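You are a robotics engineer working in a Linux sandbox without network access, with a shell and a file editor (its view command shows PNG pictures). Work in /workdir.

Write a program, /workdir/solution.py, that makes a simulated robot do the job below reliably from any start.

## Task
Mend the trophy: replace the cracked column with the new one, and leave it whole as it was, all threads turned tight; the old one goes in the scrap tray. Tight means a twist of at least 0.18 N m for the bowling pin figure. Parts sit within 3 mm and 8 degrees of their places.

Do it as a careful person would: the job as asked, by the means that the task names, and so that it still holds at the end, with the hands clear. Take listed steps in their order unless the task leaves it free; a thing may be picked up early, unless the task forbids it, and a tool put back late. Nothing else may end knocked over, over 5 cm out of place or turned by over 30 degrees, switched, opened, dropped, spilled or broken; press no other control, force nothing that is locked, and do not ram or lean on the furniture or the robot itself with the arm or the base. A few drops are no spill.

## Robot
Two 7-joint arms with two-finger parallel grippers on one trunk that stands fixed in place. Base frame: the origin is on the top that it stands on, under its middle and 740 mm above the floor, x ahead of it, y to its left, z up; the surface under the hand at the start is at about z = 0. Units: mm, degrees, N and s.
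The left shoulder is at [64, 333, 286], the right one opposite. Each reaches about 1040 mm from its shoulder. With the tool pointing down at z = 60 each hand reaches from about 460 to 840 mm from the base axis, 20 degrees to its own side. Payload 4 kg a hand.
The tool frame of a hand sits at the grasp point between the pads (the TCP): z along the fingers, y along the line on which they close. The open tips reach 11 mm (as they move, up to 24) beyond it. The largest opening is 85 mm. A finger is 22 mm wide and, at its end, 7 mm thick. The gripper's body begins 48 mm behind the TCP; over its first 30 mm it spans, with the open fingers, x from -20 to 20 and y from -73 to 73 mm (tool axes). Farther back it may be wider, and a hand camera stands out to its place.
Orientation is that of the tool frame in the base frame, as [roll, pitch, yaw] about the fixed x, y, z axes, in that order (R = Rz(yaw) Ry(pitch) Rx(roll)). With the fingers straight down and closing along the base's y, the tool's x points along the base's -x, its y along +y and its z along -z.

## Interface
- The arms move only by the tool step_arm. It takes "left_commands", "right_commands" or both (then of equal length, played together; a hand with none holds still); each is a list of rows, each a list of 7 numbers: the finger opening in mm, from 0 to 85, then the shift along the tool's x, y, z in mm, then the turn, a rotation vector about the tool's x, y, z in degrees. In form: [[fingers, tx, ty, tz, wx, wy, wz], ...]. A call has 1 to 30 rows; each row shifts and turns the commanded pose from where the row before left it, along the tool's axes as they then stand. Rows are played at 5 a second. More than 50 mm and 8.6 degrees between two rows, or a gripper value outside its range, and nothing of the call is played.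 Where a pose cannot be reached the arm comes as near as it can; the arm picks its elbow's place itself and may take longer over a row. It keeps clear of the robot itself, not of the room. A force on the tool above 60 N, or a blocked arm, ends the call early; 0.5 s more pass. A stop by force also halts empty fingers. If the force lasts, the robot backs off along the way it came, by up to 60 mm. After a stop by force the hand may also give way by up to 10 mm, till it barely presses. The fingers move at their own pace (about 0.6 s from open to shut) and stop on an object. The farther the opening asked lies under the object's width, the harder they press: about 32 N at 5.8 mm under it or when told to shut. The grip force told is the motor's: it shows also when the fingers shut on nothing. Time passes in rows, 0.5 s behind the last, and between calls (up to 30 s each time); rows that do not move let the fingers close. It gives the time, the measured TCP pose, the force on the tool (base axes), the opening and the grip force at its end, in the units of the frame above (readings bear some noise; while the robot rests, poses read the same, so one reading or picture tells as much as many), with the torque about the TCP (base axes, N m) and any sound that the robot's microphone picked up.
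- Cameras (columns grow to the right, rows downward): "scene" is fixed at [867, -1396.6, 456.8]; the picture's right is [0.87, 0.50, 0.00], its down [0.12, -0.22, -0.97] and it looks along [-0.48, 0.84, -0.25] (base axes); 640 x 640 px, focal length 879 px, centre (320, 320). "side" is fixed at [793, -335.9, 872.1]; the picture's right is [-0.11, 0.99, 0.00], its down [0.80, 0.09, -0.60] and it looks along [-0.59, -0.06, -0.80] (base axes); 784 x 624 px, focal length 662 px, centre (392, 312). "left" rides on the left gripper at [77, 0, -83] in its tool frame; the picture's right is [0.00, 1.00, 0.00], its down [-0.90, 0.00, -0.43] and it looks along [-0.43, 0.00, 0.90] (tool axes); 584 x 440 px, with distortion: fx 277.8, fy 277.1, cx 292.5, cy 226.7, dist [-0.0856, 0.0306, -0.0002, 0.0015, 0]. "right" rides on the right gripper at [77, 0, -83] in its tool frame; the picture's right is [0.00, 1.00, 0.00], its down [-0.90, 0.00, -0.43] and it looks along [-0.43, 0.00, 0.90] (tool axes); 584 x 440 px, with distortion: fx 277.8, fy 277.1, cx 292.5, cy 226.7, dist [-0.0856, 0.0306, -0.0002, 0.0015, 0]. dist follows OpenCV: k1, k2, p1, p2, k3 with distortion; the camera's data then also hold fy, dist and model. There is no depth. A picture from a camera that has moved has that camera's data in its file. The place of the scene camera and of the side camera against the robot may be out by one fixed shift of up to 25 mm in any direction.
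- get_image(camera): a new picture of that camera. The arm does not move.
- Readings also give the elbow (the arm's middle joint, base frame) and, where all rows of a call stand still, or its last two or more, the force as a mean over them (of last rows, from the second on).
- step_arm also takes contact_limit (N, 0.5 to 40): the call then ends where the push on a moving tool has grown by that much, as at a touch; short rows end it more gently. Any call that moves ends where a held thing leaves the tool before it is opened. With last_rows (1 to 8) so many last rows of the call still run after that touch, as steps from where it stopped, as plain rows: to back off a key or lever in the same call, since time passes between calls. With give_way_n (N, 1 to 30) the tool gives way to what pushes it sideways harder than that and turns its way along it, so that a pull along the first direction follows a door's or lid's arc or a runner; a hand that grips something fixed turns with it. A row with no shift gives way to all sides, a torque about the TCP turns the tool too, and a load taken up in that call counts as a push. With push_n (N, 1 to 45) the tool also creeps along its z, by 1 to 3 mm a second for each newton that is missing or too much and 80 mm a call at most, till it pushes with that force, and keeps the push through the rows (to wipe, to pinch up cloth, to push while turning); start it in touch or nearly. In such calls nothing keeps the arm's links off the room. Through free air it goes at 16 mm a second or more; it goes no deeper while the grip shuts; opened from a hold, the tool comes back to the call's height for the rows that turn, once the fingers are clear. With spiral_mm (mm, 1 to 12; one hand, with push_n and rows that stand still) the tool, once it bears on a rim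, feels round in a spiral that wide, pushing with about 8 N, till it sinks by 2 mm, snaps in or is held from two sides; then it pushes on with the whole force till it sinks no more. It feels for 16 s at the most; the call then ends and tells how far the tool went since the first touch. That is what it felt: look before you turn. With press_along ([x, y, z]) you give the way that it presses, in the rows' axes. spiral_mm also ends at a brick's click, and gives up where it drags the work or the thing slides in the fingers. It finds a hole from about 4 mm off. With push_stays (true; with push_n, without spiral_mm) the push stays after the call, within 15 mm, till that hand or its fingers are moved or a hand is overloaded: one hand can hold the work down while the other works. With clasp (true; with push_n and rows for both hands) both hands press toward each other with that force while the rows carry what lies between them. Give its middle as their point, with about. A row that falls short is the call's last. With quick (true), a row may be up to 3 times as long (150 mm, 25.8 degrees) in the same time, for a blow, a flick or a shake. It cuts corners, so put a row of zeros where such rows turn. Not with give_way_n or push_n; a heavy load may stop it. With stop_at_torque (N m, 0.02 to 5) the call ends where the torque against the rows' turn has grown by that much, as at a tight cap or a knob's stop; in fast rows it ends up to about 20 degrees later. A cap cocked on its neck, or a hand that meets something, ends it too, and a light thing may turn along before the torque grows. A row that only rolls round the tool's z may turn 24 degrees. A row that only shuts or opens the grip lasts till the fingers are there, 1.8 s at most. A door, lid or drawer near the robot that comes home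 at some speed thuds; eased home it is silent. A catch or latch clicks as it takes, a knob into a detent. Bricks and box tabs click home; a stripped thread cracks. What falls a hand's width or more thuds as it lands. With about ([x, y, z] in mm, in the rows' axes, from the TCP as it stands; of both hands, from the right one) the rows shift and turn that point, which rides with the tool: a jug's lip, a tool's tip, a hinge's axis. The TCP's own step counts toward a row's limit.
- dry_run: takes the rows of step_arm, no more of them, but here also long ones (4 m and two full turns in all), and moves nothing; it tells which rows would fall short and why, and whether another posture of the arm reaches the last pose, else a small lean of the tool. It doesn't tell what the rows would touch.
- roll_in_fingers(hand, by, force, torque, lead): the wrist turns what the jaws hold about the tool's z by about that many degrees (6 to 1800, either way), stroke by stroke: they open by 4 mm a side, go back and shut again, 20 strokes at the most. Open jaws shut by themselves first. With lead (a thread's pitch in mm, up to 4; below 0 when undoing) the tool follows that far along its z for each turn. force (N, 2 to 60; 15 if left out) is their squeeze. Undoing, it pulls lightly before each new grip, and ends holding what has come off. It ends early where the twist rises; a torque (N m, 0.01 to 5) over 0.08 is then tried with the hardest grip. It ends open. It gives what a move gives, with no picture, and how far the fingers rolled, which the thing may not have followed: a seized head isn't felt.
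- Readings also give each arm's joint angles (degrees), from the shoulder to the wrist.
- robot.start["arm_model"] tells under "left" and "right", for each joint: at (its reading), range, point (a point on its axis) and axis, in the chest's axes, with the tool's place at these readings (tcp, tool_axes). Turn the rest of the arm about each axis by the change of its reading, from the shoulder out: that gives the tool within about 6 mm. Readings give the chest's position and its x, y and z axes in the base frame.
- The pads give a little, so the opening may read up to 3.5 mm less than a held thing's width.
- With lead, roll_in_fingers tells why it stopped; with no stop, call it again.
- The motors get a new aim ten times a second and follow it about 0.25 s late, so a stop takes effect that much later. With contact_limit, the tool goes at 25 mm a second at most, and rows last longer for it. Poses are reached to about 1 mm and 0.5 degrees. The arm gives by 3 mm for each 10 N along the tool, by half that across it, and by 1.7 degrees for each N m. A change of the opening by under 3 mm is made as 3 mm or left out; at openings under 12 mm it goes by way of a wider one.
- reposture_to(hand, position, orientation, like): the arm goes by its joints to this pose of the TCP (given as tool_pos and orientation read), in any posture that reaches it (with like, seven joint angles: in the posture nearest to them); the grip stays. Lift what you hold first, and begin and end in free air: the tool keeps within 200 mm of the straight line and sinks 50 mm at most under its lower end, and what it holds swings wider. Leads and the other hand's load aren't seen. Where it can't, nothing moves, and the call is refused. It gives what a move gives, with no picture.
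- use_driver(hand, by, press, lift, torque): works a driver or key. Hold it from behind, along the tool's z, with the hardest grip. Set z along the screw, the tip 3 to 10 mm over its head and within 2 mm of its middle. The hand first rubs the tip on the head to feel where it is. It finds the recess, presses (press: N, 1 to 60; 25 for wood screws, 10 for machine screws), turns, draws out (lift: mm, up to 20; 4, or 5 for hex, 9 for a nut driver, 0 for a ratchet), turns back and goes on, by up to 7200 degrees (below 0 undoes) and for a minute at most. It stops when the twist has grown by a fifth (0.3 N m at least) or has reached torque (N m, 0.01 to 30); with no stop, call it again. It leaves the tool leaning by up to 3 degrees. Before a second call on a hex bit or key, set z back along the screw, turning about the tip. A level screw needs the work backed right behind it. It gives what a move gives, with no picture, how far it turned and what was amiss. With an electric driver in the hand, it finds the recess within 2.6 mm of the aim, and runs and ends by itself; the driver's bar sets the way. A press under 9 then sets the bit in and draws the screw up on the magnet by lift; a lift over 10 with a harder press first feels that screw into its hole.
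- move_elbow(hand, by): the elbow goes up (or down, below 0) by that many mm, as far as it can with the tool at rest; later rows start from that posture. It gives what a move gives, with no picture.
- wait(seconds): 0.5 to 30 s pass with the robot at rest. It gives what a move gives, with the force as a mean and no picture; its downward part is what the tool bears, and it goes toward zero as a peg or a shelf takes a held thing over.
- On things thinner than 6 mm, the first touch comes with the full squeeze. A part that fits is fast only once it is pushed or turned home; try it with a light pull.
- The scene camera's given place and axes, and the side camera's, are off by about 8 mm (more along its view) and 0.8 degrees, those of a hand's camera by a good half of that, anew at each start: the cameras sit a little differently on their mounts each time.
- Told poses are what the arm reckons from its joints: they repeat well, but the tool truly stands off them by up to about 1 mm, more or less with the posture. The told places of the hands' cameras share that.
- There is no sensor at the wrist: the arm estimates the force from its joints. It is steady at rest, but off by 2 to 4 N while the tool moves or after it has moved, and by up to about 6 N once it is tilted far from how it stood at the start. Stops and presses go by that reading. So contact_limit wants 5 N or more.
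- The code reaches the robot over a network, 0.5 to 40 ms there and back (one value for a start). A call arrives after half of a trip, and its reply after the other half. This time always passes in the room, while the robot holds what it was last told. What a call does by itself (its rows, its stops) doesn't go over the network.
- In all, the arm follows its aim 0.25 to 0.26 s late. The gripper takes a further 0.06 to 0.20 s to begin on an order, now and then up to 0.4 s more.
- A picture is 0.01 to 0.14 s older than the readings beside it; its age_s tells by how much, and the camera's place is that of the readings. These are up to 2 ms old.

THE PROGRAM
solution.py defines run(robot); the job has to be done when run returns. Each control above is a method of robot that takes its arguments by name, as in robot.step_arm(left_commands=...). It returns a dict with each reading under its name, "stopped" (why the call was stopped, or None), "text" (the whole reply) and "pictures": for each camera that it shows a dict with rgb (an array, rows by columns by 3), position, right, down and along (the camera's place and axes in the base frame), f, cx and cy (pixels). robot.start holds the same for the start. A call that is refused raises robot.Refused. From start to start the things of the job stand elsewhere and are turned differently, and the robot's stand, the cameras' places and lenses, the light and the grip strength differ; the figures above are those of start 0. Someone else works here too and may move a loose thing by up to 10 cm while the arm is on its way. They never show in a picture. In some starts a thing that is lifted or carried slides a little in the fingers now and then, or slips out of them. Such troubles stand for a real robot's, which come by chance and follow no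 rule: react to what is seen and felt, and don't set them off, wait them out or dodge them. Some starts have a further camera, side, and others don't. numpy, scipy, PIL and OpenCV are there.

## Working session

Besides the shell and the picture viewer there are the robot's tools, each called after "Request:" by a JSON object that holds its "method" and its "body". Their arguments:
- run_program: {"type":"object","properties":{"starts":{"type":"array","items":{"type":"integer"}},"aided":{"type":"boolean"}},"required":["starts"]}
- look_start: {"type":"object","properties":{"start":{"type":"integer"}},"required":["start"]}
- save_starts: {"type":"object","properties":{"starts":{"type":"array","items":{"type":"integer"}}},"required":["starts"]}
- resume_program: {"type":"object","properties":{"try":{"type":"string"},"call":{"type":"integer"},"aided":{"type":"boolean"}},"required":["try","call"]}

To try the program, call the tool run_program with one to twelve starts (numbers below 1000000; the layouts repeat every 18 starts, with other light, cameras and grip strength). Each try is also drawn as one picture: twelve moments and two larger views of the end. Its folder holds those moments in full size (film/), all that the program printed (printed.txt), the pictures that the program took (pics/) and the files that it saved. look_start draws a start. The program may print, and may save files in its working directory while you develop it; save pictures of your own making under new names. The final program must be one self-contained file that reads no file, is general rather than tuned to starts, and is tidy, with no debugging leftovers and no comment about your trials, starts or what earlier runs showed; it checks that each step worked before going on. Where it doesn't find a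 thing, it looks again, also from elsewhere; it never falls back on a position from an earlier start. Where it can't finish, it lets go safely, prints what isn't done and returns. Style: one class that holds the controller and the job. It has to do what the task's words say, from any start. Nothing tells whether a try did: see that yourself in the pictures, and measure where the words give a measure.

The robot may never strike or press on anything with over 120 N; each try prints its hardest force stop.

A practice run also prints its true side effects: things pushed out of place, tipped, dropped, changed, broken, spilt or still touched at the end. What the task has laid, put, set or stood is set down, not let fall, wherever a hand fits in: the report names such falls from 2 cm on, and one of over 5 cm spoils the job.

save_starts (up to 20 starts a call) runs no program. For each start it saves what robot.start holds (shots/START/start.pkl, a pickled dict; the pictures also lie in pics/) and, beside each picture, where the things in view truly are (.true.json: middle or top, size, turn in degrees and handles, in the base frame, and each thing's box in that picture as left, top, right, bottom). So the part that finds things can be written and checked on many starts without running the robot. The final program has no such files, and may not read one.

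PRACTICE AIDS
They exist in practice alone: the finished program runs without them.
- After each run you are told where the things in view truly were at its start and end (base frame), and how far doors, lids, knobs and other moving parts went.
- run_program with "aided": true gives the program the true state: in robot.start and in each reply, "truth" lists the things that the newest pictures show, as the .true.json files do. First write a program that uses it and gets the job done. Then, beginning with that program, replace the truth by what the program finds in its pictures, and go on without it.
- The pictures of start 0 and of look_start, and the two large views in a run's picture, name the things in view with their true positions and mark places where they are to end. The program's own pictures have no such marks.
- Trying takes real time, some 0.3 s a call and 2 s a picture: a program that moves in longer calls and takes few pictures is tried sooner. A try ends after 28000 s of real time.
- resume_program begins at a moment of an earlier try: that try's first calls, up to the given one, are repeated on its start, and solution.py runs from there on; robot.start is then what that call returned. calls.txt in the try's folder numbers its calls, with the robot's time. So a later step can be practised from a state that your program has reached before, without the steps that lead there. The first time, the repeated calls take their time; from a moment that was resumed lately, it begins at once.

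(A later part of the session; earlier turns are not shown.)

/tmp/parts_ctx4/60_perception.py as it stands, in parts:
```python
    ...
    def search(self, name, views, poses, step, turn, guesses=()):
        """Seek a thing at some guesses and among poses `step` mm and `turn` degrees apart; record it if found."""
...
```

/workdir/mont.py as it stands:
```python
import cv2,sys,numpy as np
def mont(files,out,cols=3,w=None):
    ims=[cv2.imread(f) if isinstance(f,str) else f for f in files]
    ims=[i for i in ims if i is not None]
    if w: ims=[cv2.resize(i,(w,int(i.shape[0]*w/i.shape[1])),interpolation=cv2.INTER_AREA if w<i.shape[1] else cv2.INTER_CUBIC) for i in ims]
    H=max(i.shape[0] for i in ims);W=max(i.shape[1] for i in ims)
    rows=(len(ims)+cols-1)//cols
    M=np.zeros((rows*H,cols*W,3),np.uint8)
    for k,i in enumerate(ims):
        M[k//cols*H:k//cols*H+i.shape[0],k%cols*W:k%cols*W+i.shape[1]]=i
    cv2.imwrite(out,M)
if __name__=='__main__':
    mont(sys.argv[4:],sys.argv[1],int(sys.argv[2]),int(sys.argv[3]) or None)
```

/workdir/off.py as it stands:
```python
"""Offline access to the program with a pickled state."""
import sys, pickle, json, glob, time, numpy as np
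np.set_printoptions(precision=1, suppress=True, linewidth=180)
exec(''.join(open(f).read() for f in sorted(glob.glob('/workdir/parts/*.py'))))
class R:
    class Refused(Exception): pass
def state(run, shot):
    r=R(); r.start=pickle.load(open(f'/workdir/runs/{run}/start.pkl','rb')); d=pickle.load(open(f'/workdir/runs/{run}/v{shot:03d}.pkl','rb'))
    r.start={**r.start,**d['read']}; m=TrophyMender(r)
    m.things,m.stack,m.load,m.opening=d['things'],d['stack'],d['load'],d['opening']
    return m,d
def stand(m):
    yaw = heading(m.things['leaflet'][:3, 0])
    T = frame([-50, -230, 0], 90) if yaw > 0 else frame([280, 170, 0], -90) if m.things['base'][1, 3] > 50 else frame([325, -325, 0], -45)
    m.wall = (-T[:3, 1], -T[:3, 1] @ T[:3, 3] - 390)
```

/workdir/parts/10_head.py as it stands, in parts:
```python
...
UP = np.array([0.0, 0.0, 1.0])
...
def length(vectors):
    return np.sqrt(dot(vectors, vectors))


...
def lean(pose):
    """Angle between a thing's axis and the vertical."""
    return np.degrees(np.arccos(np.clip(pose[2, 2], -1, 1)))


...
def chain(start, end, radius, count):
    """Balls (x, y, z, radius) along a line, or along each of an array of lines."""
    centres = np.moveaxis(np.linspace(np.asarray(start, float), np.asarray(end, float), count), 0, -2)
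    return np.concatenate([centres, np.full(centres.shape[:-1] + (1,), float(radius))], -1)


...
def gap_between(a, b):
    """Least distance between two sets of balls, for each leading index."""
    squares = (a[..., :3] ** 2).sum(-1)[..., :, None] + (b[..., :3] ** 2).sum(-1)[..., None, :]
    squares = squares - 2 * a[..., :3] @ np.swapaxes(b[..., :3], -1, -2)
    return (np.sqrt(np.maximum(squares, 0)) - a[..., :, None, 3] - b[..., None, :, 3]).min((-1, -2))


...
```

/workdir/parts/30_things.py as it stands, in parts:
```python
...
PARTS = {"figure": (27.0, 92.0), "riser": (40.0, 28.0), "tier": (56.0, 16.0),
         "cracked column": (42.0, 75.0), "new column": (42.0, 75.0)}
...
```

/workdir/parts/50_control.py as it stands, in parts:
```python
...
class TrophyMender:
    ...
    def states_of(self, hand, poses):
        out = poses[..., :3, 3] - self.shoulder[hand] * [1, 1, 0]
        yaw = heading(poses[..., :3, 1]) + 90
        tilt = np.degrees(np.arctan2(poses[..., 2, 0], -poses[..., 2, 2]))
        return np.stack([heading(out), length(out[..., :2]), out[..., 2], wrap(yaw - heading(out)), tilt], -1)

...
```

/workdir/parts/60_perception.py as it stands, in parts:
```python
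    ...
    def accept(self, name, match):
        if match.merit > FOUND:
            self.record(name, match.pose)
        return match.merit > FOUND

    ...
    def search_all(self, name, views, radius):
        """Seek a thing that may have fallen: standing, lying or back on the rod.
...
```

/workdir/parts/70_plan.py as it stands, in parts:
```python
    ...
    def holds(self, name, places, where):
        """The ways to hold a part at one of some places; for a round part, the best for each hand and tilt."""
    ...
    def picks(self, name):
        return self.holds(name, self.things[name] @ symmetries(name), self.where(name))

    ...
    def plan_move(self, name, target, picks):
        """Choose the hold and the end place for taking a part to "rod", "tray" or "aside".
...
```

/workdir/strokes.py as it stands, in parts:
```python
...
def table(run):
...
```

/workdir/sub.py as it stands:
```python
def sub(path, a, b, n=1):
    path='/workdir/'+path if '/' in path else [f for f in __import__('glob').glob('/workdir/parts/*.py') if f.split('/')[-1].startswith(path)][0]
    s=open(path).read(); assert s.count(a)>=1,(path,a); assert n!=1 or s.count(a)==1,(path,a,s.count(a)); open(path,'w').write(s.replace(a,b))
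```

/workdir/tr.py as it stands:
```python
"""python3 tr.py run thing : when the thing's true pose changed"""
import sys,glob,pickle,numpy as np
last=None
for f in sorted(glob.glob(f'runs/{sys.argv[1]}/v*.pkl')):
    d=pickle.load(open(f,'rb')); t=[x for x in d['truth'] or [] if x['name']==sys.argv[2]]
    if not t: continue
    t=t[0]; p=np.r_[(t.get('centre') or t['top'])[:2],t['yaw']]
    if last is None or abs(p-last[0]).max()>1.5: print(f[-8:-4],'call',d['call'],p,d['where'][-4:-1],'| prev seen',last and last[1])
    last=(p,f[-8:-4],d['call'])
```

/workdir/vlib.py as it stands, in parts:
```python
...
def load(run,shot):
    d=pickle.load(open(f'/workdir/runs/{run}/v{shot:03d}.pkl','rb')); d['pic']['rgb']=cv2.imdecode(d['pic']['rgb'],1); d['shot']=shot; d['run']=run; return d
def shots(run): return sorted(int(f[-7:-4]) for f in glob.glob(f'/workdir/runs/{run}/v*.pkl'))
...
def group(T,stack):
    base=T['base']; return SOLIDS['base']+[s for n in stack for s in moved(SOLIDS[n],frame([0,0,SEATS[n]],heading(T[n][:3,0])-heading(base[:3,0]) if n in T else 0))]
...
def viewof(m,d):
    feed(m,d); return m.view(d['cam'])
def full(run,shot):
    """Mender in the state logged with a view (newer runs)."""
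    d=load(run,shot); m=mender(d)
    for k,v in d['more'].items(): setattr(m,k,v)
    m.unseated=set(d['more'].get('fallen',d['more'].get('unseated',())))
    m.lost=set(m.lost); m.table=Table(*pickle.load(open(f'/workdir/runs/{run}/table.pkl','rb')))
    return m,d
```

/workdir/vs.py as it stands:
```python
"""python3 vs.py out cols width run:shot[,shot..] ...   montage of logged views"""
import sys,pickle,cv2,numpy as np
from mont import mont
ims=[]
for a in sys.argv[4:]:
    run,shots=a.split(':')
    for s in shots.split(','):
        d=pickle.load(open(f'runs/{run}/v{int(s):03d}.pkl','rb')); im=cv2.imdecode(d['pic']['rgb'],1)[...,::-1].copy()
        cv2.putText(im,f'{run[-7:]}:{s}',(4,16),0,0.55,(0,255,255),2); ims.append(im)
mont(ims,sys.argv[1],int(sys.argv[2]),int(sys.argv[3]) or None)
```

Request:
{"method": "run_program", "body": {"starts": [83,84,85,86,87,88,89,90,91,92,93,94], "aided": true}}

```text
start 83: the program ran to its end; ended at 538 s after 318 calls; force stops 0; side effects: none; picture: runs/024_start83/film.png
truly, at the start (base frame, mm): trophy base middle [211.0, -182.0, 86.0], turned -88.0 degrees; column ring middle [211.0, -182.0, 38.0], turned -88.0 degrees; column middle [2.0, -149.0, 38.0], turned -93.0 degrees; marble tier middle [211.0, -182.0, 125.0], turned -88.0 degrees; trophy riser middle [211.0, -182.0, 147.0], turned -88.0 degrees; bowling pin figure middle [211.0, -182.0, 207.0], turned -88.0 degrees; cracked column middle [211.0, -182.0, 79.0], turned -88.0 degrees; scrap tray top [325.0, -438.0, 4.0], turned -45.0 degrees; scrap tray middle [325.0, -438.0, 18.0], turned -45.0 degrees; trophy leaflet middle [258.0, 81.0, 133.0], turned -41.0 degrees
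truly, at the end (base frame, mm): trophy base middle [211.0, -182.0, 86.0], turned -88.0 degrees; column ring middle [211.0, -181.0, 38.0], turned -88.0 degrees; column middle [211.0, -182.0, 79.0], turned -93.0 degrees; marble tier middle [211.0, -182.0, 125.0], turned -88.0 degrees; trophy riser middle [211.0, -181.0, 147.0], turned -70.0 degrees; bowling pin figure middle [392.0, -245.0, 46.0], turned -89.0 degrees; cracked column middle [327.0, -438.0, 42.0], turned -150.0 degrees; scrap tray top [325.0, -438.0, 4.0], turned -45.0 degrees; trophy leaflet middle [258.0, 81.0, 133.0], turned -41.0 degrees

start 84: the program ran to its end; ended at 647 s after 360 calls; force stops 0; side effects: none; picture: runs/024_start84/film.png
truly, at the start (base frame, mm): trophy base middle [226.0, -362.0, 86.0], turned 57.0 degrees; column ring middle [226.0, -362.0, 38.0], turned 57.0 degrees; column middle [128.0, -246.0, 38.0], turned -18.0 degrees; marble tier middle [226.0, -362.0, 125.0], turned 57.0 degrees; trophy riser middle [226.0, -362.0, 147.0], turned 57.0 degrees; bowling pin figure middle [226.0, -362.0, 207.0], turned 57.0 degrees; cracked column middle [226.0, -362.0, 79.0], turned 57.0 degrees; scrap tray top [180.0, 40.0, 4.0], turned 90.0 degrees
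truly, at the end (base frame, mm): trophy base middle [226.0, -362.0, 86.0], turned 57.0 degrees; column ring middle [226.0, -361.0, 38.0], turned 57.0 degrees; column middle [225.0, -361.0, 79.0], turned -51.0 degrees; marble tier middle [226.0, -361.0, 125.0], turned 57.0 degrees; trophy riser middle [226.0, -362.0, 147.0], turned 67.0 degrees; bowling pin figure middle [220.0, -660.0, 46.0], turned -5.0 degrees; cracked column middle [181.0, 41.0, 42.0], turned 150.0 degrees; scrap tray top [180.0, 40.0, 4.0], turned 90.0 degrees
Trying again: the riser has been moved.

start 85: the program ran to its end; ended at 563 s after 341 calls; force stops 0; side effects: none; picture: runs/024_start85/film.png
truly, at the start (base frame, mm): trophy base middle [205.0, 183.0, 86.0], turned -99.0 degrees; column ring middle [205.0, 183.0, 38.0], turned -99.0 degrees; column middle [-4.0, 135.0, 38.0], turned -157.0 degrees; marble tier middle [205.0, 183.0, 125.0], turned -99.0 degrees; trophy riser middle [205.0, 183.0, 147.0], turned -99.0 degrees; bowling pin figure middle [205.0, 183.0, 207.0], turned -99.0 degrees; cracked column middle [205.0, 183.0, 79.0], turned -99.0 degrees; scrap tray top [159.0, -44.0, 4.0], turned -59.0 degrees; trophy leaflet middle [449.0, 217.0, 133.0], turned -109.0 degrees; scrap tray middle [159.0, -44.0, 18.0], turned -59.0 degrees
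truly, at the end (base frame, mm): trophy base middle [205.0, 182.0, 86.0], turned -98.0 degrees; column ring middle [205.0, 183.0, 38.0], turned -98.0 degrees; column middle [206.0, 182.0, 79.0], turned 178.0 degrees; marble tier middle [204.0, 183.0, 125.0], turned -98.0 degrees; trophy riser middle [206.0, 182.0, 147.0], turned -100.0 degrees; bowling pin figure middle [280.0, 541.0, 46.0], turned -37.0 degrees; cracked column middle [159.0, -43.0, 42.0], turned -60.0 degrees; scrap tray top [159.0, -44.0, 4.0], turned -59.0 degrees; trophy leaflet middle [449.0, 217.0, 133.0], turned -109.0 degrees

start 86: the program ran to its end; ended at 957 s after 566 calls; force stops 0; side effects: none; picture: runs/024_start86/film.png
truly, at the start (base frame, mm): trophy base middle [265.0, -462.0, 86.0], turned -69.0 degrees; column ring middle [265.0, -462.0, 38.0], turned -69.0 degrees; column middle [380.0, -361.0, 38.0], turned 60.0 degrees; marble tier middle [265.0, -462.0, 125.0], turned -69.0 degrees; trophy riser middle [265.0, -462.0, 147.0], turned -69.0 degrees; bowling pin figure middle [265.0, -462.0, 207.0], turned -69.0 degrees; cracked column middle [265.0, -462.0, 79.0], turned -69.0 degrees; scrap tray top [467.0, -580.0, 4.0], turned -45.0 degrees; trophy leaflet middle [453.0, -171.0, 133.0], turned -59.0 degrees; scrap tray middle [467.0, -580.0, 18.0], turned -45.0 degrees
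truly, at the end (base frame, mm): trophy base middle [265.0, -462.0, 86.0], turned -69.0 degrees; column ring middle [264.0, -462.0, 38.0], turned -69.0 degrees; column middle [264.0, -462.0, 79.0], turned 87.0 degrees; marble tier middle [265.0, -463.0, 125.0], turned -69.0 degrees; trophy riser middle [265.0, -463.0, 147.0], turned 53.0 degrees; bowling pin figure middle [661.0, -480.0, 46.0], turned -48.0 degrees; cracked column middle [467.0, -580.0, 42.0], turned -59.0 degrees; scrap tray top [467.0, -580.0, 4.0], turned -45.0 degrees; trophy leaflet middle [453.0, -171.0, 133.0], turned -59.0 degrees

start 87: the program ran to its end; ended at 663 s after 379 calls; force stops 0; side effects: none; picture: runs/024_start87/film.png
truly, at the start (base frame, mm): trophy base middle [287.0, -286.0, 86.0], turned -83.0 degrees; column ring middle [287.0, -286.0, 38.0], turned -83.0 degrees; column middle [346.0, -554.0, 38.0], turned -150.0 degrees; marble tier middle [287.0, -286.0, 125.0], turned -83.0 degrees; trophy riser middle [287.0, -286.0, 147.0], turned -83.0 degrees; bowling pin figure middle [287.0, -286.0, 207.0], turned -83.0 degrees; cracked column middle [287.0, -286.0, 79.0], turned -83.0 degrees; scrap tray top [439.0, -407.0, 4.0], turned -39.0 degrees; trophy leaflet middle [455.0, -89.0, 133.0], turned -60.0 degrees; scrap tray middle [439.0, -407.0, 18.0], turned -39.0 degrees
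truly, at the end (base frame, mm): trophy base middle [288.0, -286.0, 86.0], turned -83.0 degrees; column ring middle [288.0, -286.0, 38.0], turned -83.0 degrees; column middle [288.0, -286.0, 79.0], turned -139.0 degrees; marble tier middle [288.0, -286.0, 125.0], turned -83.0 degrees; trophy riser middle [288.0, -286.0, 147.0], turned 8.0 degrees; bowling pin figure middle [699.0, -380.0, 46.0], turned -102.0 degrees; cracked column middle [441.0, -407.0, 42.0], turned -98.0 degrees; scrap tray top [439.0, -407.0, 4.0], turned -39.0 degrees; trophy leaflet middle [455.0, -89.0, 133.0], turned -60.0 degrees; scrap tray middle [439.0, -407.0, 18.0], turned -39.0 degrees

start 88: the program ran to its end; ended at 966 s after 530 calls; force stops 0; side effects: none; picture: runs/024_start88/film.png
truly, at the start (base frame, mm): trophy base middle [204.0, 207.0, 86.0], turned -151.0 degrees; column ring middle [204.0, 207.0, 38.0], turned -151.0 degrees; column middle [61.0, 119.0, 38.0], turned -150.0 degrees; marble tier middle [204.0, 207.0, 125.0], turned -151.0 degrees; trophy riser middle [204.0, 207.0, 147.0], turned -151.0 degrees; bowling pin figure middle [204.0, 207.0, 207.0], turned -151.0 degrees; cracked column middle [204.0, 207.0, 79.0], turned -151.0 degrees; scrap tray top [70.0, -140.0, 4.0], turned -90.0 degrees; trophy leaflet middle [454.0, 209.0, 133.0], turned -79.0 degrees
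truly, at the end (base frame, mm): trophy base middle [205.0, 207.0, 86.0], turned -150.0 degrees; column ring middle [205.0, 207.0, 38.0], turned -150.0 degrees; column middle [205.0, 206.0, 79.0], turned -116.0 degrees; marble tier middle [206.0, 207.0, 125.0], turned -149.0 degrees; trophy riser middle [206.0, 206.0, 147.0], turned -46.0 degrees; bowling pin figure middle [260.0, 20.0, 46.0], turned -159.0 degrees; cracked column middle [70.0, -141.0, 42.0], turned -150.0 degrees; scrap tray top [70.0, -140.0, 4.0], turned -90.0 degrees; scrap tray middle [70.0, -140.0, 18.0], turned -90.0 degrees; trophy leaflet middle [454.0, 209.0, 133.0], turned -79.0 degrees
Trying again: the tier has been moved.

start 89: the program ran to its end; ended at 514 s after 287 calls; force stops 0; side effects: none; picture: runs/024_start89/film.png
truly, at the start (base frame, mm): trophy base middle [151.0, 142.0, 86.0], turned -65.0 degrees; column ring middle [151.0, 142.0, 38.0], turned -65.0 degrees; column middle [239.0, 3.0, 38.0], turned -124.0 degrees; marble tier middle [151.0, 142.0, 125.0], turned -65.0 degrees; trophy riser middle [151.0, 142.0, 147.0], turned -65.0 degrees; bowling pin figure middle [151.0, 142.0, 207.0], turned -65.0 degrees; cracked column middle [151.0, 142.0, 79.0], turned -65.0 degrees; scrap tray top [169.0, -138.0, 4.0], turned -69.0 degrees; trophy leaflet middle [467.0, 252.0, 133.0], turned -85.0 degrees
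truly, at the end (base frame, mm): trophy base middle [150.0, 142.0, 86.0], turned -65.0 degrees; column ring middle [150.0, 141.0, 38.0], turned -64.0 degrees; column middle [150.0, 142.0, 79.0], turned -101.0 degrees; marble tier middle [150.0, 141.0, 125.0], turned -65.0 degrees; trophy riser middle [150.0, 142.0, 147.0], turned -65.0 degrees; bowling pin figure middle [440.0, -120.0, 46.0], turned -73.0 degrees; cracked column middle [169.0, -140.0, 42.0], turned -68.0 degrees; scrap tray top [169.0, -138.0, 4.0], turned -69.0 degrees

start 90: the program ran to its end; ended at 463 s after 248 calls; force stops 0; side effects: none; picture: runs/024_start90/film.png
truly, at the start (base frame, mm): trophy base middle [203.0, -285.0, 86.0], turned -81.0 degrees; column ring middle [203.0, -285.0, 38.0], turned -81.0 degrees; column middle [398.0, -311.0, 38.0], turned -107.0 degrees; marble tier middle [203.0, -285.0, 125.0], turned -81.0 degrees; trophy riser middle [203.0, -285.0, 147.0], turned -81.0 degrees; bowling pin figure middle [203.0, -285.0, 207.0], turned -81.0 degrees; cracked column middle [203.0, -285.0, 79.0], turned -81.0 degrees; scrap tray top [467.0, -580.0, 4.0], turned -45.0 degrees; trophy leaflet middle [434.0, -50.0, 133.0], turned -35.0 degrees; scrap tray middle [467.0, -580.0, 18.0], turned -45.0 degrees
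truly, at the end (base frame, mm): trophy base middle [206.0, -286.0, 86.0], turned -79.0 degrees; column ring middle [206.0, -286.0, 38.0], turned -79.0 degrees; column middle [206.0, -286.0, 79.0], turned -95.0 degrees; marble tier middle [205.0, -285.0, 125.0], turned -79.0 degrees; trophy riser middle [206.0, -285.0, 147.0], turned -78.0 degrees; bowling pin figure middle [540.0, -380.0, 46.0], turned -112.0 degrees; cracked column middle [468.0, -581.0, 42.0], turned -118.0 degrees; scrap tray top [467.0, -580.0, 4.0], turned -45.0 degrees

start 91: the program ran to its end; ended at 534 s after 268 calls; force stops 0; side effects: none; picture: runs/024_start91/film.png
truly, at the start (base frame, mm): trophy base middle [199.0, -241.0, 86.0], turned -59.0 degrees; column ring middle [199.0, -241.0, 38.0], turned -59.0 degrees; column middle [293.0, -404.0, 38.0], turned 107.0 degrees; marble tier middle [199.0, -241.0, 125.0], turned -59.0 degrees; trophy riser middle [199.0, -241.0, 147.0], turned -59.0 degrees; bowling pin figure middle [199.0, -241.0, 207.0], turned -59.0 degrees; cracked column middle [199.0, -241.0, 79.0], turned -59.0 degrees; scrap tray top [396.0, -509.0, 4.0], turned -45.0 degrees; scrap tray middle [396.0, -509.0, 18.0], turned -45.0 degrees; trophy leaflet middle [430.0, -141.0, 133.0], turned -37.0 degrees
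truly, at the end (base frame, mm): trophy base middle [199.0, -241.0, 86.0], turned -59.0 degrees; column ring middle [199.0, -241.0, 38.0], turned -59.0 degrees; column middle [199.0, -241.0, 79.0], turned 134.0 degrees; marble tier middle [199.0, -242.0, 125.0], turned -59.0 degrees; trophy riser middle [236.0, -10.0, 14.0], turned 93.0 degrees; bowling pin figure middle [161.0, 40.0, 46.0], turned -46.0 degrees; cracked column middle [397.0, -509.0, 42.0], turned -120.0 degrees; scrap tray top [396.0, -509.0, 4.0], turned -45.0 degrees; trophy leaflet middle [430.0, -141.0, 133.0], turned -37.0 degrees; scrap tray middle [396.0, -509.0, 18.0], turned -45.0 degrees
Trying again: the tier has been moved.
Giving up: no hand can hold the riser (aside).

start 92: the program ran to its end; ended at 538 s after 305 calls; force stops 0; side effects: none; picture: runs/024_start92/film.png
truly, at the start (base frame, mm): trophy base middle [269.0, -378.0, 86.0], turned -69.0 degrees; column ring middle [269.0, -378.0, 38.0], turned -69.0 degrees; column middle [192.0, -273.0, 38.0], turned 84.0 degrees; marble tier middle [269.0, -378.0, 125.0], turned -69.0 degrees; trophy riser middle [269.0, -378.0, 147.0], turned -69.0 degrees; bowling pin figure middle [269.0, -378.0, 207.0], turned -69.0 degrees; cracked column middle [269.0, -378.0, 79.0], turned -69.0 degrees; scrap tray top [415.0, -508.0, 4.0], turned -44.0 degrees; trophy leaflet middle [357.0, -131.0, 133.0], turned -53.0 degrees; scrap tray middle [415.0, -508.0, 18.0], turned -44.0 degrees
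truly, at the end (base frame, mm): trophy base middle [269.0, -379.0, 86.0], turned -69.0 degrees; column ring middle [269.0, -379.0, 38.0], turned -69.0 degrees; column middle [269.0, -378.0, 79.0], turned 111.0 degrees; marble tier middle [270.0, -378.0, 125.0], turned -69.0 degrees; trophy riser middle [421.0, -459.0, 21.0], turned -64.0 degrees; bowling pin figure middle [619.0, -400.0, 46.0], turned -69.0 degrees; cracked column middle [422.0, -518.0, 42.0], turned -103.0 degrees; scrap tray top [415.0, -507.0, 4.0], turned -44.0 degrees; scrap tray middle [415.0, -507.0, 18.0], turned -44.0 degrees; trophy leaflet middle [357.0, -131.0, 133.0], turned -53.0 degrees
Giving up: no hand can hold the riser (tray).

start 93: the program ran to its end; ended at 478 s after 262 calls; force stops 0; side effects: none; picture: runs/024_start93/film.png
truly, at the start (base frame, mm): trophy base middle [163.0, -233.0, 86.0], turned -70.0 degrees; column ring middle [163.0, -233.0, 38.0], turned -70.0 degrees; column middle [254.0, -390.0, 38.0], turned -173.0 degrees; marble tier middle [163.0, -233.0, 125.0], turned -70.0 degrees; trophy riser middle [163.0, -233.0, 147.0], turned -70.0 degrees; bowling pin figure middle [163.0, -233.0, 207.0], turned -70.0 degrees; cracked column middle [163.0, -233.0, 79.0], turned -70.0 degrees; scrap tray top [396.0, -509.0, 4.0], turned -45.0 degrees; trophy leaflet middle [345.0, -13.0, 133.0], turned -28.0 degrees; scrap tray middle [396.0, -509.0, 18.0], turned -45.0 degrees
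truly, at the end (base frame, mm): trophy base middle [163.0, -234.0, 86.0], turned -70.0 degrees; column ring middle [163.0, -234.0, 38.0], turned -70.0 degrees; column middle [163.0, -233.0, 79.0], turned -156.0 degrees; marble tier middle [163.0, -234.0, 125.0], turned -70.0 degrees; trophy riser middle [163.0, -234.0, 147.0], turned -70.0 degrees; bowling pin figure middle [420.0, -299.0, 46.0], turned -125.0 degrees; cracked column middle [397.0, -509.0, 42.0], turned -135.0 degrees; scrap tray top [396.0, -509.0, 4.0], turned -45.0 degrees; trophy leaflet middle [345.0, -13.0, 133.0], turned -28.0 degrees

start 94: the program ran to its end; ended at 548 s after 291 calls; force stops 0; side effects: none; picture: runs/024_start94/film.png
truly, at the start (base frame, mm): trophy base middle [198.0, -332.0, 86.0], turned 102.0 degrees; column ring middle [198.0, -332.0, 38.0], turned 102.0 degrees; column middle [28.0, -108.0, 38.0], turned 168.0 degrees; marble tier middle [198.0, -332.0, 125.0], turned 102.0 degrees; trophy riser middle [198.0, -332.0, 147.0], turned 102.0 degrees; bowling pin figure middle [198.0, -332.0, 207.0], turned 102.0 degrees; cracked column middle [198.0, -332.0, 79.0], turned 102.0 degrees; scrap tray top [130.0, 90.0, 4.0], turned 90.0 degrees
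truly, at the end (base frame, mm): trophy base middle [198.0, -333.0, 86.0], turned 102.0 degrees; column ring middle [198.0, -334.0, 38.0], turned 103.0 degrees; column middle [199.0, -334.0, 79.0], turned -119.0 degrees; marble tier middle [198.0, -332.0, 125.0], turned 102.0 degrees; trophy riser middle [199.0, -333.0, 147.0], turned 102.0 degrees; bowling pin figure middle [160.0, -660.0, 46.0], turned 96.0 degrees; cracked column middle [130.0, 91.0, 42.0], turned -180.0 degrees; scrap tray top [130.0, 90.0, 4.0], turned 90.0 degrees; scrap tray middle [130.0, 90.0, 18.0], turned 90.0 degrees
```

```bash
cd /workdir; for r in runs/024*; do echo "== $r"; grep -h "^DROP\|^  true\|^PLAN riser\|^Trying\|^Giving\|CRASH" $r/log.txt | grep -v "slipped" | sed -e 's/PLAN riser/P/' -e 's/  */ /g' | cut -c1-125; done
```

```text
== runs/024_start83
P aside left 0 spot [ 540. -160. 0.]
DROP riser from [ 271. -186. 193.]
 true figure [392.0, -245.0, 46.0] 0 found aside err [-0.1 0.5 -0. ] yaw 0.0 tilt 0.0/0
 true riser [421.0, -221.0, 14.0] 0 found aside err [0.1 0.6 0. ] yaw -0.0 tilt 0.0/0
P rod right -20 rod [ 210.3 -181.5 133. ]
== runs/024_start84
P aside right -20 spot [ 120. -500. 0.]
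DROP riser from [ 188. -450. 191.]
 true riser None None found aside unseen
P rod right 40 spot [ -66. -900. 20.]
 true riser [-89.0, -888.0, 17.0] 120 found aside err [ 5.1 -2.5 0.7] yaw -0.0 tilt 121.0/120
P rod right 50 spot [-172.2 -904.5 12.8]
Trying again: the riser has been moved.
P rod right 60 spot [-132.2 -904.5 12.8]
Trying again: the riser has been moved.
P rod right -50 spot [ -72.2 -884.5 12.8]
DROP riser from [ -74. -890. 80.]
 true riser [-179.0, -867.0, 14.0] 0 found aside err [0.1 0.7 0. ] yaw 0.0 tilt 0.0/0
P rod right -10 rod [ 225.4 -360.7 133. ]
 true riser [-43.0, -808.0, 14.0] 0 found aside err [-0.1 0.4 0. ] yaw 0.0 tilt 0.0/0
P rod right -10 rod [ 225.4 -360.7 133. ]
== runs/024_start85
P aside right 0 spot [240. 340. 0.]
P rod right 0 rod [204.9 182.4 133. ]
DROP riser from [205. 183. 171.]
 true riser [206.0, 182.0, 147.0] 0 found rod err [-0.7 0.5 -0. ] yaw 0.0 tilt 0.0/0
P aside right 0 spot [240. 340. 0.]
P rod right 0 rod [205.3 181.8 133. ]
DROP riser from [227. 281. 167.]
 true riser [205.0, 320.0, 14.0] 0 found aside err [ 0.4 -0.5 0. ] yaw -0.0 tilt 0.0/0
P rod right 0 rod [205.3 181.8 133. ]
== runs/024_start86
P aside right -20 spot [ 240. -280. 0.]
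DROP riser from [ 272. -354. 192.]
 true new column [380.0, -361.0, 38.0] 0 found aside err [ 0.2 -0.5 -0.5] yaw 0.0 tilt 0.0/0
 true riser [276.0, -369.0, 18.0] 121 found aside err [ 0.4 -0.2 -0.3] yaw -0.0 tilt 121.0/121
P rod left 70 rod [ 264.5 -462.8 133. ]
 true riser [304.0, -315.0, 18.0] 121 found aside err [ 0.2 -1. -0.3] yaw 0.0 tilt 121.0/121
P rod left -20 spot [ 247. -247.9 20. ]
 true riser [214.0, -265.0, 18.0] 121 found aside err [ 0.9 3.4 -4. ] yaw -0.0 tilt 180.0/121
P rod left -50 spot [ 227.9 -253. 20. ]
DROP riser from [ 228. -253. 86.]
 true riser [232.0, -280.0, 18.0] 121 found aside err [ 0.3 1.2 -0.3] yaw 0.0 tilt 121.0/121
P rod left 20 spot [ 227.9 -253. 20. ]
 true riser [244.0, -286.0, 18.0] 121 found aside err [-3.6 0.9 -4. ] yaw 0.0 tilt 180.0/121
P rod left -50 spot [ 227.9 -253. 20. ]
DROP riser from [ 225. -112. 131.]
 true riser [256.0, -192.0, 18.0] 121 found aside err [-0.5 -0.6 -0.3] yaw 0.0 tilt 121.0/121
P rod right 40 spot [ 772.2 -344.5 12.8]
 true riser [781.0, -337.0, 14.0] 0 found aside err [-0.6 -2.3 0. ] yaw 0.0 tilt 0.0/0
P rod right 10 rod [ 263.6 -461.5 133. ]
DROP riser from [ 509. -472. 157.]
 true cracked column [467.0, -580.0, 42.0] 0 found tray err [-0.2 -0.8 -0.5] yaw -0.0 tilt 0.0/0
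 true tray [467.0, -580.0, 18.0] 0 found tray err [-0.6 0. 0. ] yaw -0.6 tilt 0.0/0
 true riser [409.0, -450.0, 18.0] 121 found aside err [-1.5 -0.8 -0.3] yaw 0.0 tilt 121.0/121
P rod left -50 spot [ 252.2 -275.5 12.8]
 true riser [257.0, -279.0, 14.0] 0 found aside err [ 0.7 1.1 -0. ] yaw 0.0 tilt 0.0/0
P rod right -20 rod [ 263.6 -461.5 133. ]
== runs/024_start87
P aside left 0 spot [ 180. -100. 0.]
DROP riser from [ 230. -195. 201.]
 true riser [227.0, -121.0, 18.0] 121 found aside err [-0.9 0.2 -0.3] yaw 0.0 tilt 121.0/121
P rod left 20 spot [ 166. -100. 20.]
 true riser [209.0, -165.0, 18.0] 121 found aside err [ 0.8 0.5 -0.3] yaw 0.0 tilt 121.0/121
P rod right 40 spot [ 620. -551. 12.8]
 true riser [618.0, -549.0, 14.0] 0 found aside err [ 0.8 0.9 -0. ] yaw 0.0 tilt 0.0/0
P rod right 0 rod [ 287.8 -285.9 133. ]
DROP riser from [ 591. -485. 86.]
 true riser [585.0, -551.0, 14.0] 0 found aside err [0.1 0.7 0. ] yaw -0.0 tilt 0.0/0
P rod right 0 rod [ 287.8 -285.9 133. ]
== runs/024_start88
P aside left -10 spot [240. 540. 0.]
DROP riser from [296. 380. 178.]
 true riser None None found aside unseen
Trying again: the tier has been moved.
 true tier [205.0, 206.0, 125.0] 0 found aside unseen
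P rod right -49 spot [246. 349.6 24.9]
 true riser [232.0, 357.0, 18.0] 121 found aside err [ 0.9 -5. -4. ] yaw 0.0 tilt 180.0/121
P rod right -50 spot [207. 427.9 20. ]
DROP riser from [320. 265. 150.]
 true riser [195.0, 387.0, 14.0] 0 found aside err [-0.2 0.5 0. ] yaw -0.0 tilt 0.0/0
P rod right -10 rod [205.5 206. 133. ]
 true riser [218.0, 311.0, 14.0] 180 found aside err [ 0.3 -0.2 -0. ] yaw -0.0 tilt 180.0/180
P rod left 40 spot [467.9 767. 20. ]
 true riser [483.0, 744.0, 17.0] 120 found aside err [-0. 0.8 0.7] yaw -0.0 tilt 121.0/120
P rod left -20 spot [467. 752.1 20. ]
DROP riser from [466. 752. 24.]
 true riser [436.0, 699.0, 18.0] 121 found aside err [-0.2 0.2 -0.3] yaw -0.0 tilt 121.0/121
P rod left 50 spot [475.5 767.8 12.8]
 true riser [476.0, 765.0, 14.0] 0 found aside err [0.3 0.3 0. ] yaw 0.0 tilt 0.0/0
P rod left -10 rod [205.5 206. 133. ]
DROP riser from [260. 425. 173.]
 true riser [161.0, 644.0, 14.0] 0 found aside err [-0.3 -0. 0. ] yaw -0.0 tilt 0.0/0
P rod left -10 rod [205.5 206. 133. ]
== runs/024_start89
P aside left -20 spot [240. 320. 0.]
DROP riser from [239. 320. 4.]
 true riser [234.0, 319.0, 14.0] 0 found aside err [-1.1 0.5 0. ] yaw -0.0 tilt 0.0/0
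P rod right 0 rod [149.8 142.5 133. ]
== runs/024_start90
P aside right -10 spot [ 300. -460. 0.]
DROP riser from [ 296. -418. 113.]
 true riser [288.0, -339.0, 14.0] 0 found aside err [-0.1 0.6 -0. ] yaw -0.0 tilt 0.0/0
P rod right -20 rod [ 205.8 -285.6 133. ]
== runs/024_start91
P aside left 0 spot [ -20. -160. 0.]
DROP riser from [220. 28. 204.]
 true figure [161.0, 40.0, 46.0] 0 found aside err [ 0.3 1.1 -0. ] yaw -0.0 tilt 0.0/0
 true riser [236.0, -10.0, 14.0] 180 found aside err [0.1 0.7 0. ] yaw -0.0 tilt 180.0/180
Trying again: the tier has been moved.
Giving up: no hand can hold the riser (aside).
== runs/024_start92
P aside right 0 spot [ 580. -700. 0.]
DROP riser from [ 589. -644. 152.]
 true riser [547.0, -606.0, 14.0] 180 found aside err [ 0.3 -0.4 -0. ] yaw -0.0 tilt 180.0/180
P rod right -29 spot [ 574. -690.4 24.9]
 true riser [575.0, -677.0, 18.0] 121 found aside err [ 0.4 -0.9 -0.3] yaw -0.0 tilt 121.0/121
P rod right -70 rod [ 269.1 -378.7 133. ]
DROP riser from [ 348. -428. 202.]
 true cracked column [422.0, -518.0, 42.0] 0 found tray err [ 0.4 0.1 -0.5] yaw -0.0 tilt 0.0/0
 true tray [415.0, -507.0, 18.0] 0 found tray err [ 0. -0.5 0. ] yaw 0.3 tilt 0.0/0
 true riser [421.0, -459.0, 21.0] 120 found tray err [-0.1 0.3 0.7] yaw 0.0 tilt 121.0/120
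Giving up: no hand can hold the riser (tray).
== runs/024_start93
P aside right -20 spot [ 320. -220. 0.]
DROP riser from [ 320. -220. 0.]
 true figure [420.0, -299.0, 46.0] 0 found aside err [ 0.3 -1.6 0. ] yaw -0.0 tilt 0.0/0
 true riser [319.0, -219.0, 14.0] 0 found aside err [ 0.7 -1.3 0. ] yaw -0.0 tilt 0.0/0
P rod right -20 rod [ 164.3 -234.3 133. ]
== runs/024_start94
P aside right -20 spot [ 160. -160. 0.]
DROP riser from [ 161. -160. 4.]
 true new column [28.0, -108.0, 38.0] 0 found aside err [-0.2 -0.4 -0.5] yaw 0.0 tilt 0.0/0
 true riser [160.0, -158.0, 14.0] 0 found aside err [-0.2 -1. 0. ] yaw 0.0 tilt 0.0/0
P rod right -20 rod [ 198.1 -333.7 133. ]
```

```bash
cd /workdir && grep -h "^DROP\|^  true\|^PLAN\|^Trying\|^Giving" runs/020_start67/log.txt | cut -c1-120 | head -14; python3 tr.py 020_start67 "scrap tray"; echo; for r in runs/0{16,18,19,22,24}*; do python3 - "$r" <<'E'
import sys,re
L=open(sys.argv[1]+'/log.txt').read().split('\n')
for i,l in enumerate(L):
    if 'has slipped' in l and not any(x.startswith('DROP') for x in L[i-5:i]):
        j=max(k for k in range(i) if L[k].startswith('PLAN')) if any(x.startswith('PLAN') for x in L[:i]) else i-8
        calls=[x for x in L[j:i] if 'step_a' in x]
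        k=next((n for n,x in enumerate(calls) if 'left the tool' in x or re.search(r'gap [0-8]\.',x)),len(calls)-1)
        g=max([n for n,x in enumerate(calls[:k+1]) if ' n6 contact_limit' in x] or [0])
        print(sys.argv[1][5:],l[18:30],L[j][:40],'calls since lift',k-g,re.search(r'\[.*?\]',calls[k])[0],'gaps',[re.search(r'gap (\S+)',x)[1] for x in calls[max(g-1,0):k+1]])
E
done
```

```text
PLAN figure aside left 0 spot [320. 480.   0.]
PLAN riser aside right 0 spot [240. 340.   0.]
DROP riser from [240. 340.   3.]
Trying again: the riser has slipped out of the right hand.
  true riser [236.0, 343.0, 14.0] 0 found aside err [-4.8 -1.7  0. ] yaw -0.0 tilt 0.0/0
PLAN tier aside right 0 spot [ 400. -100.    0.]
DROP tier from [259.  43. 201.]
Trying again: the tier has slipped out of the right hand.
  true tier [144.0, 5.0, 8.0] 0 found tray err [ 1.7 -1.4  4. ] yaw 0.2 tilt 0.0/0
PLAN cracked column tray right -30 tray [161.5 -72.7   4. ]
Trying again: the tray has been moved.
PLAN cracked column tray right -30 tray [ 95.4 -92.3   4. ]
PLAN new column rod right -30 rod [206.5 180.7  42. ]
PLAN tier rod right -20 rod [207.2 181.6 117. ]
v001 call 7 [159. -44. -59.] ['advance', 'survey', 'look_round'] | prev seen None
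v042 call 181 [ 97. -92. -37.] ['move', 'put', 'travel'] | prev seen v041

016_start37 tier has sli PLAN tier rod right -20 rod [ 199. -241. calls since lift 5 [ 185.5 -470.7   79.6] gaps ['74.1', '74.1', '74.1', '55.9', '55.9', '14.0']
019_start50 tier has sli PLAN tier aside right -20 spot [ 200. -2 calls since lift 8 [ 203.8 -198.8   50.1] gaps ['73.9', '73.9', '73.9', '56.1', '56.1', '56.1', '56.1', '56.1', '2.3']
019_start55 tier has sli PLAN tier aside left 0 spot [ 340. -300. calls since lift 2 [ 339.9 -299.3   87.2] gaps ['56.1', '56.1', '56.1', '0.0']
019_start57 riser has sl PLAN riser aside left 0 spot [   0. -160 calls since lift 2 [  56.3 -148.9  174.9] gaps ['40.0', '40.0', '40.0', '0.0']
022_start74 tier has sli PLAN tier aside right -10 spot [ 540. -6 calls since lift 2 [ 541.4 -641.4   88.3] gaps ['56.1', '56.1', '56.1', '0.0']
022_start77 tier has sli PLAN tier rod left 0 rod [ 185.3 -232.1  calls since lift 2 [  73.1 -147.   139.5] gaps ['56.2', '56.2', '56.2', '0.0']
024_start84 riser has sl PLAN riser rod right -10 rod [ 225.4 -36 calls since lift 2 [  -2.5 -776.9  152. ] gaps ['40.0', '40.0', '40.0', '0.0']
024_start86 riser has sl PLAN riser rod left 70 rod [ 264.5 -462. calls since lift 14 [ 279.1 -355.3   70.7] gaps ['74.9', '85.0', '85.0', '85.0', '74.9', '85.0', '85.0', '58.5', '58.5', '58.5', '58.5', '58.5', '40.2', '40.2', '0.0']
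024_start87 riser has sl PLAN riser rod left 20 spot [ 166. -100. calls since lift 3 [170.5 -99.   53.9] gaps ['39.2', '39.2', '39.2', '38.8', '0.0']
024_start88 tier has sli PLAN tier rod left -10 rod [204.1 205.4  calls since lift 1 [329.8 525.6  62.8] gaps ['56.0', '56.0', '1.2']
024_start88 riser has sl PLAN riser rod right -10 rod [205.5 206. calls since lift 8 [206.9 293.5 183.7] gaps ['74.5', '58.0', '58.0', '58.0', '58.0', '38.9', '38.9', '38.9', '0.0']
```

```bash
cd /workdir && cat > t25.py <<'E'
from vlib import *
for run in ('024_start91','024_start92'):
    s=shots(run)[-2]; m,d=full(run,s)
    if m.lost: 
        views=[viewof(m,load(run,k)) for k in (s-2,s-1,s)]
        for n in list(m.lost): m.accept(n,m.search_all(n,views,250))
    print(run,m.stack,m.lost,{k:v[:3,3].round().tolist() for k,v in m.things.items()},lean(m.things['riser']))
    def show(tag):
        try: print(tag,[(h.hand[0],round(float(m.states_of(h.hand,m.things['riser']@h.grasp)[4])),round(h.merit)) for h in m.picks('riser')][:5])
        except RuntimeError as e: print(tag,e)
    show('as is')
    for n in ('figure','cracked column','leaflet','tray'):
        m.lost={n}; show('without '+n)
E
OMP_NUM_THREADS=1 timeout 500 python3 t25.py; python3 vs.py /tmp/a.png 3 1500 024_start91:$(python3 -c "
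from vlib import *
print(','.join(map(str,shots('024_start91')[-1:])))") 024_start92:$(python3 -c "
from vlib import *
print(','.join(map(str,shots('024_start92')[-3:-1])))")
```

```text
024_start91 ['new column', 'tier'] set() {'base': [199.0, -240.0, 0.0], 'tray': [396.0, -509.0, 0.0], 'leaflet': [429.0, -141.0, 0.0], 'figure': [161.0, 41.0, 0.0], 'riser': [236.0, -9.0, 28.0], 'tier': [199.0, -240.0, 117.0], 'cracked column': [397.0, -510.0, 4.0], 'new column': [199.0, -240.0, 42.0]} 179.99999852122068
as is no hand can hold the riser (aside)
without figure [('r', -50, -20), ('r', -40, -25), ('r', -30, -28)]
without cracked column no hand can hold the riser (aside)
without leaflet [('l', 10, 5), ('l', 0, 4), ('l', -50, 1), ('r', 10, 1), ('l', -40, -3)]
without tray no hand can hold the riser (aside)
024_start92 ['new column', 'tier'] set() {'base': [269.0, -379.0, 0.0], 'tray': [415.0, -507.0, 0.0], 'leaflet': [357.0, -131.0, 0.0], 'figure': [619.0, -400.0, 0.0], 'riser': [410.0, -463.0, 29.0], 'tier': [269.0, -379.0, 117.0], 'cracked column': [422.0, -518.0, 4.0], 'new column': [269.0, -379.0, 42.0]} 121.0
as is no hand can hold the riser (tray)
without figure no hand can hold the riser (tray)
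without cracked column [('r', -41, 18), ('r', -31, 15), ('r', -21, 11), ('r', -11, 8), ('r', -1, 4)]
without leaflet no hand can hold the riser (tray)
without tray no hand can hold the riser (tray)
```

View /tmp/a.png

```text
read_image /tmp/a.png failed: ret.returncode=1, ret.stderr=b'convert: the picture is 4500x1500 pixels; each side may be at most 4096\n'
```

```bash
cd /workdir && python3 - <<'E'
from sub import sub
sub('70','''            if holds:
                return sorted(holds, key=lambda hold: -hold.merit)
        raise RuntimeError(f"no hand can hold the {name} ({where})")
''','''            if holds:
                break
        return sorted(holds, key=lambda hold: -hold.merit)
''')
sub('70','''        options, onward_holds = [], []
''','''        if not picks:
            raise RuntimeError(f"no hand can get at the {name}")
        options, onward_holds = [], []
''')
sub('70','''            onward_holds = [] if options else self.holds(name, places, target)[:3]
''','''            if not options and not (onward_holds := self.holds(name, places, target)[:3]):
                raise RuntimeError(f"no hand can bring the {name} to the {target}")
''')
sub('70','''        probes = np.c_[spots + 20 * UP, np.zeros(len(spots))][:, None]
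        room = np.minimum(self.room(probes, skip=[name]), gap_between(probes, self.fixtures))
        cost = length(spots - self.things[name][:3, 3] * [1, 1, 0]) / 18
''','''        start = self.things[name][:3, 3] * [1, 1, 0]
        ways = chain(start + 20 * UP, spots + 20 * UP, 0, 9)
        room = np.minimum(self.room(ways[:, -1:], [name]), gap_between(ways[:, -1:], self.fixtures))
        passing = self.room(ways, [name, "leaflet", *self.group("base")])
        cost = length(spots - start) / 18 + np.maximum(50 - passing, 0) / 8
''')
sub('70','''        """Bare places on the table for a part, the best first, and what speaks against each."""''',
'''        """Bare places on the table for a part, the best first, and what speaks against each.

        The best are near, roomy, far from the edge, and reached without passing over other things.
        """''')
sub('80','''            plan = self.plan_move(name, target, self.picks(name))
''','''            self.make_room(name)
            plan = self.plan_move(name, target, self.picks(name))
''')
sub('80','''    def begin_with(self''','''    def make_room(self, name):
        """Where no hand can get at a part, take away the loose parts next to it."""
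        for other in PARTS:
            near = 0 < length((self.things[other] - self.things[name])[:2, 3]) < 150
            if near and other not in self.stack and not self.picks(name) and self.picks(other):
                self.move(other, "aside")

    def begin_with(self''')
E
cat > t25.py <<'E'
from vlib import *
for run in ('024_start91','024_start92'):
    s=shots(run)[-2]; m,d=full(run,s)
    if m.lost: 
        views=[viewof(m,load(run,k)) for k in (s-2,s-1,s)]
        for n in list(m.lost): m.accept(n,m.search_all(n,views,250))
    def move(name,target):
        plan=m.plan_move(name,target,m.picks(name)); print(run,name,plan.hand,plan.where,plan.place[:3,3],round(lean(plan.place))); m.things[name]=plan.place
    m.move=move; m.make_room('riser'); move('riser','rod')
E
OMP_NUM_THREADS=1 timeout 100 python3 t25.py; (OMP_NUM_THREADS=1 timeout 400 python3 t24.py 0 > /tmp/a0 2>&1 & OMP_NUM_THREADS=1 timeout 400 python3 t24.py 1 > /tmp/a1 2>&1; wait); cat /tmp/a0 /tmp/a1
```

```text
024_start91 figure left spot [140.  60.   0.] 0
65 l[380, -240] l[540, -160] l[220, -320] ['tier[282, -347] room77 fix177']
67 l[280, 540] l[240, 360] r[420, -160] []
69 r[160, 20] l[220, -120] l[80, -160] []
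71 l[220, 560] l[240, 320] l[280, 200] []
73 l[100, -120] l[-20, -160] l[160, 80] []
75 l[360, -280] l[0, -160] l[300, -200] []
77 l[20, -160] r[300, -460] r[220, -380] []
79 l[220, 0] l[300, 440] l[320, 300] []
81 r[260, 60] l[160, 580] l[180, 440] []
1 of 360
66 r[220, -660] r[120, -520] r[220, -160] []
68 r[620, -460] r[240, -280] r[740, -360] ['tier[682, -293] room85 fix577']
70 l[260, 20] l[240, 540] l[220, 380] ['tier[160, 302] room53 fix59']
72 l[160, -120] l[40, -160] r[300, -460] []
74 r[680, -340] r[560, -400] r[660, -180] ['tier[569, -211] room75 fix476']
76 r[160, -660] r[160, -160] r[160, -520] []
78 l[20, -160] l[240, -300] l[-180, 200] []
80 l[220, -20] l[400, -100] l[200, 560] []
82 l[60, -160] l[380, -280] l[160, 0] []
3 of 360Traceback (most recent call last):
  File "/workdir/t25.py", line 9, in <module>
    m.move=move; m.make_room('riser'); move('riser','rod')
                                       ~~~~^^^^^^^^^^^^^^^
  File "/workdir/t25.py", line 8, in move
    plan=m.plan_move(name,target,m.picks(name)); print(run,name,plan.hand,plan.where,plan.place[:3,3],round(lean(plan.place))); m.things[name]=plan.place
  File "<string>", line 1119, in plan_move
RuntimeError: no hand can get at the riser
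```

```bash
cd /workdir && python3 - <<'E'
from sub import sub
sub('70','''        bare = (self.table.from_things > 35) & ~(self.table.points % 20).any(1)
        spots, from_edge = self.table.points[bare], self.table.from_edge[bare]
        start = self.things[name][:3, 3] * [1, 1, 0]
''','''        start, spots = self.things[name][:3, 3] * [1, 1, 0], self.table.points
        bare = (self.table.from_things > 35) & ~(spots % 20).any(1) & (length(spots - start) > 140)
        spots, from_edge = spots[bare], self.table.from_edge[bare]
''')
E
OMP_NUM_THREADS=1 timeout 100 python3 t25.py; (OMP_NUM_THREADS=1 timeout 400 python3 t20.py 0 > /tmp/a0 2>&1 & OMP_NUM_THREADS=1 timeout 400 python3 t20.py 1 > /tmp/a1 2>&1; wait); cat /tmp/a0 /tmp/a1
```

```text
024_start91 figure left spot [ 100. -120.    0.] 0
024_start91 riser right spot [-154.  220.   20.] 90
024_start92 cracked column right spot [ 580. -680.    0.] 0
024_start92 riser right spot [ 632.2 -544.5   12.8] 40
59 121 [ 300. -360.] [('r', -51, 30, 40)] 2
59 180 [ 220. -520.] [('l', 40, -50, 90), ('l', 10, -40, 40)] 3
61 121 [280. 460.] [('l', -51, 30, 40)] 3
61 180 [280. 440.] [('r', 50, -40, 90), ('l', 30, -20, 40)] 6
63 121 [180. 360.] [('l', -39, -39, 121), ('l', -19, -50, 90), ('l', 0, -50, 40)] 3
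63 180 [260. 280.] [('r', 40, -50, 90), ('l', -50, 40, 0)] 2
65 121 [ 400. -320.] [('r', -41, 40, 40)] 1
65 180 [ 120. -420.] [('r', -50, 40, 90), ('r', 20, -30, 40)] 3
67 121 [300. 380.] [('l', -21, 60, 40)] 1
67 180 [140. 400.] [('r', 40, -50, 90), ('l', -50, 40, 0)] 2
69 121 [ 240. -520.] [('r', -21, 60, 40)] 1
69 180 [  80. -140.] [('r', -50, 40, 90), ('r', 60, -30, 0)] 1
60 121 [  0. 120.] [('l', -29, -29, 121), ('l', -19, -50, 90), ('l', -20, -20, 90), ('l', -20, -20, 90), ('l', -20, -20, 90)] 10
60 180 [260.  80.] [('l', -50, 40, 90), ('r', -50, 40, 0)] 2
62 121 [-60. 240.] [('l', -51, 30, 40)] 2
62 180 [-60. 120.] [('l', -50, 40, 90), ('l', 20, -30, 40)] 2
64 121 [160.  20.] [('l', -9, -40, 90), ('l', -20, -20, 90), ('r', 10, -40, 40)] 5
64 180 [ 440. -320.] [('r', 10, -49, 121), ('r', 21, -10, 90), ('r', 10, -40, 40)] 8
66 121 [ 220. -520.] [('r', -11, 20, 90), ('r', -50, 40, 0)] 1
66 180 [ 120. -520.] [('r', -50, 40, 90), ('r', 10, -40, 40)] 2
68 121 [ 380. -700.] [('r', -31, 50, 40)] 1
68 180 [ 200. -180.] [('l', 30, -29, 121), ('r', -51, 30, 40)] 5
70 121 [160. 460.] [('l', -51, 30, 40)] 2
70 180 [120. 440.] [('l', -50, 40, 90), ('l', 20, -30, 40)] 3
```

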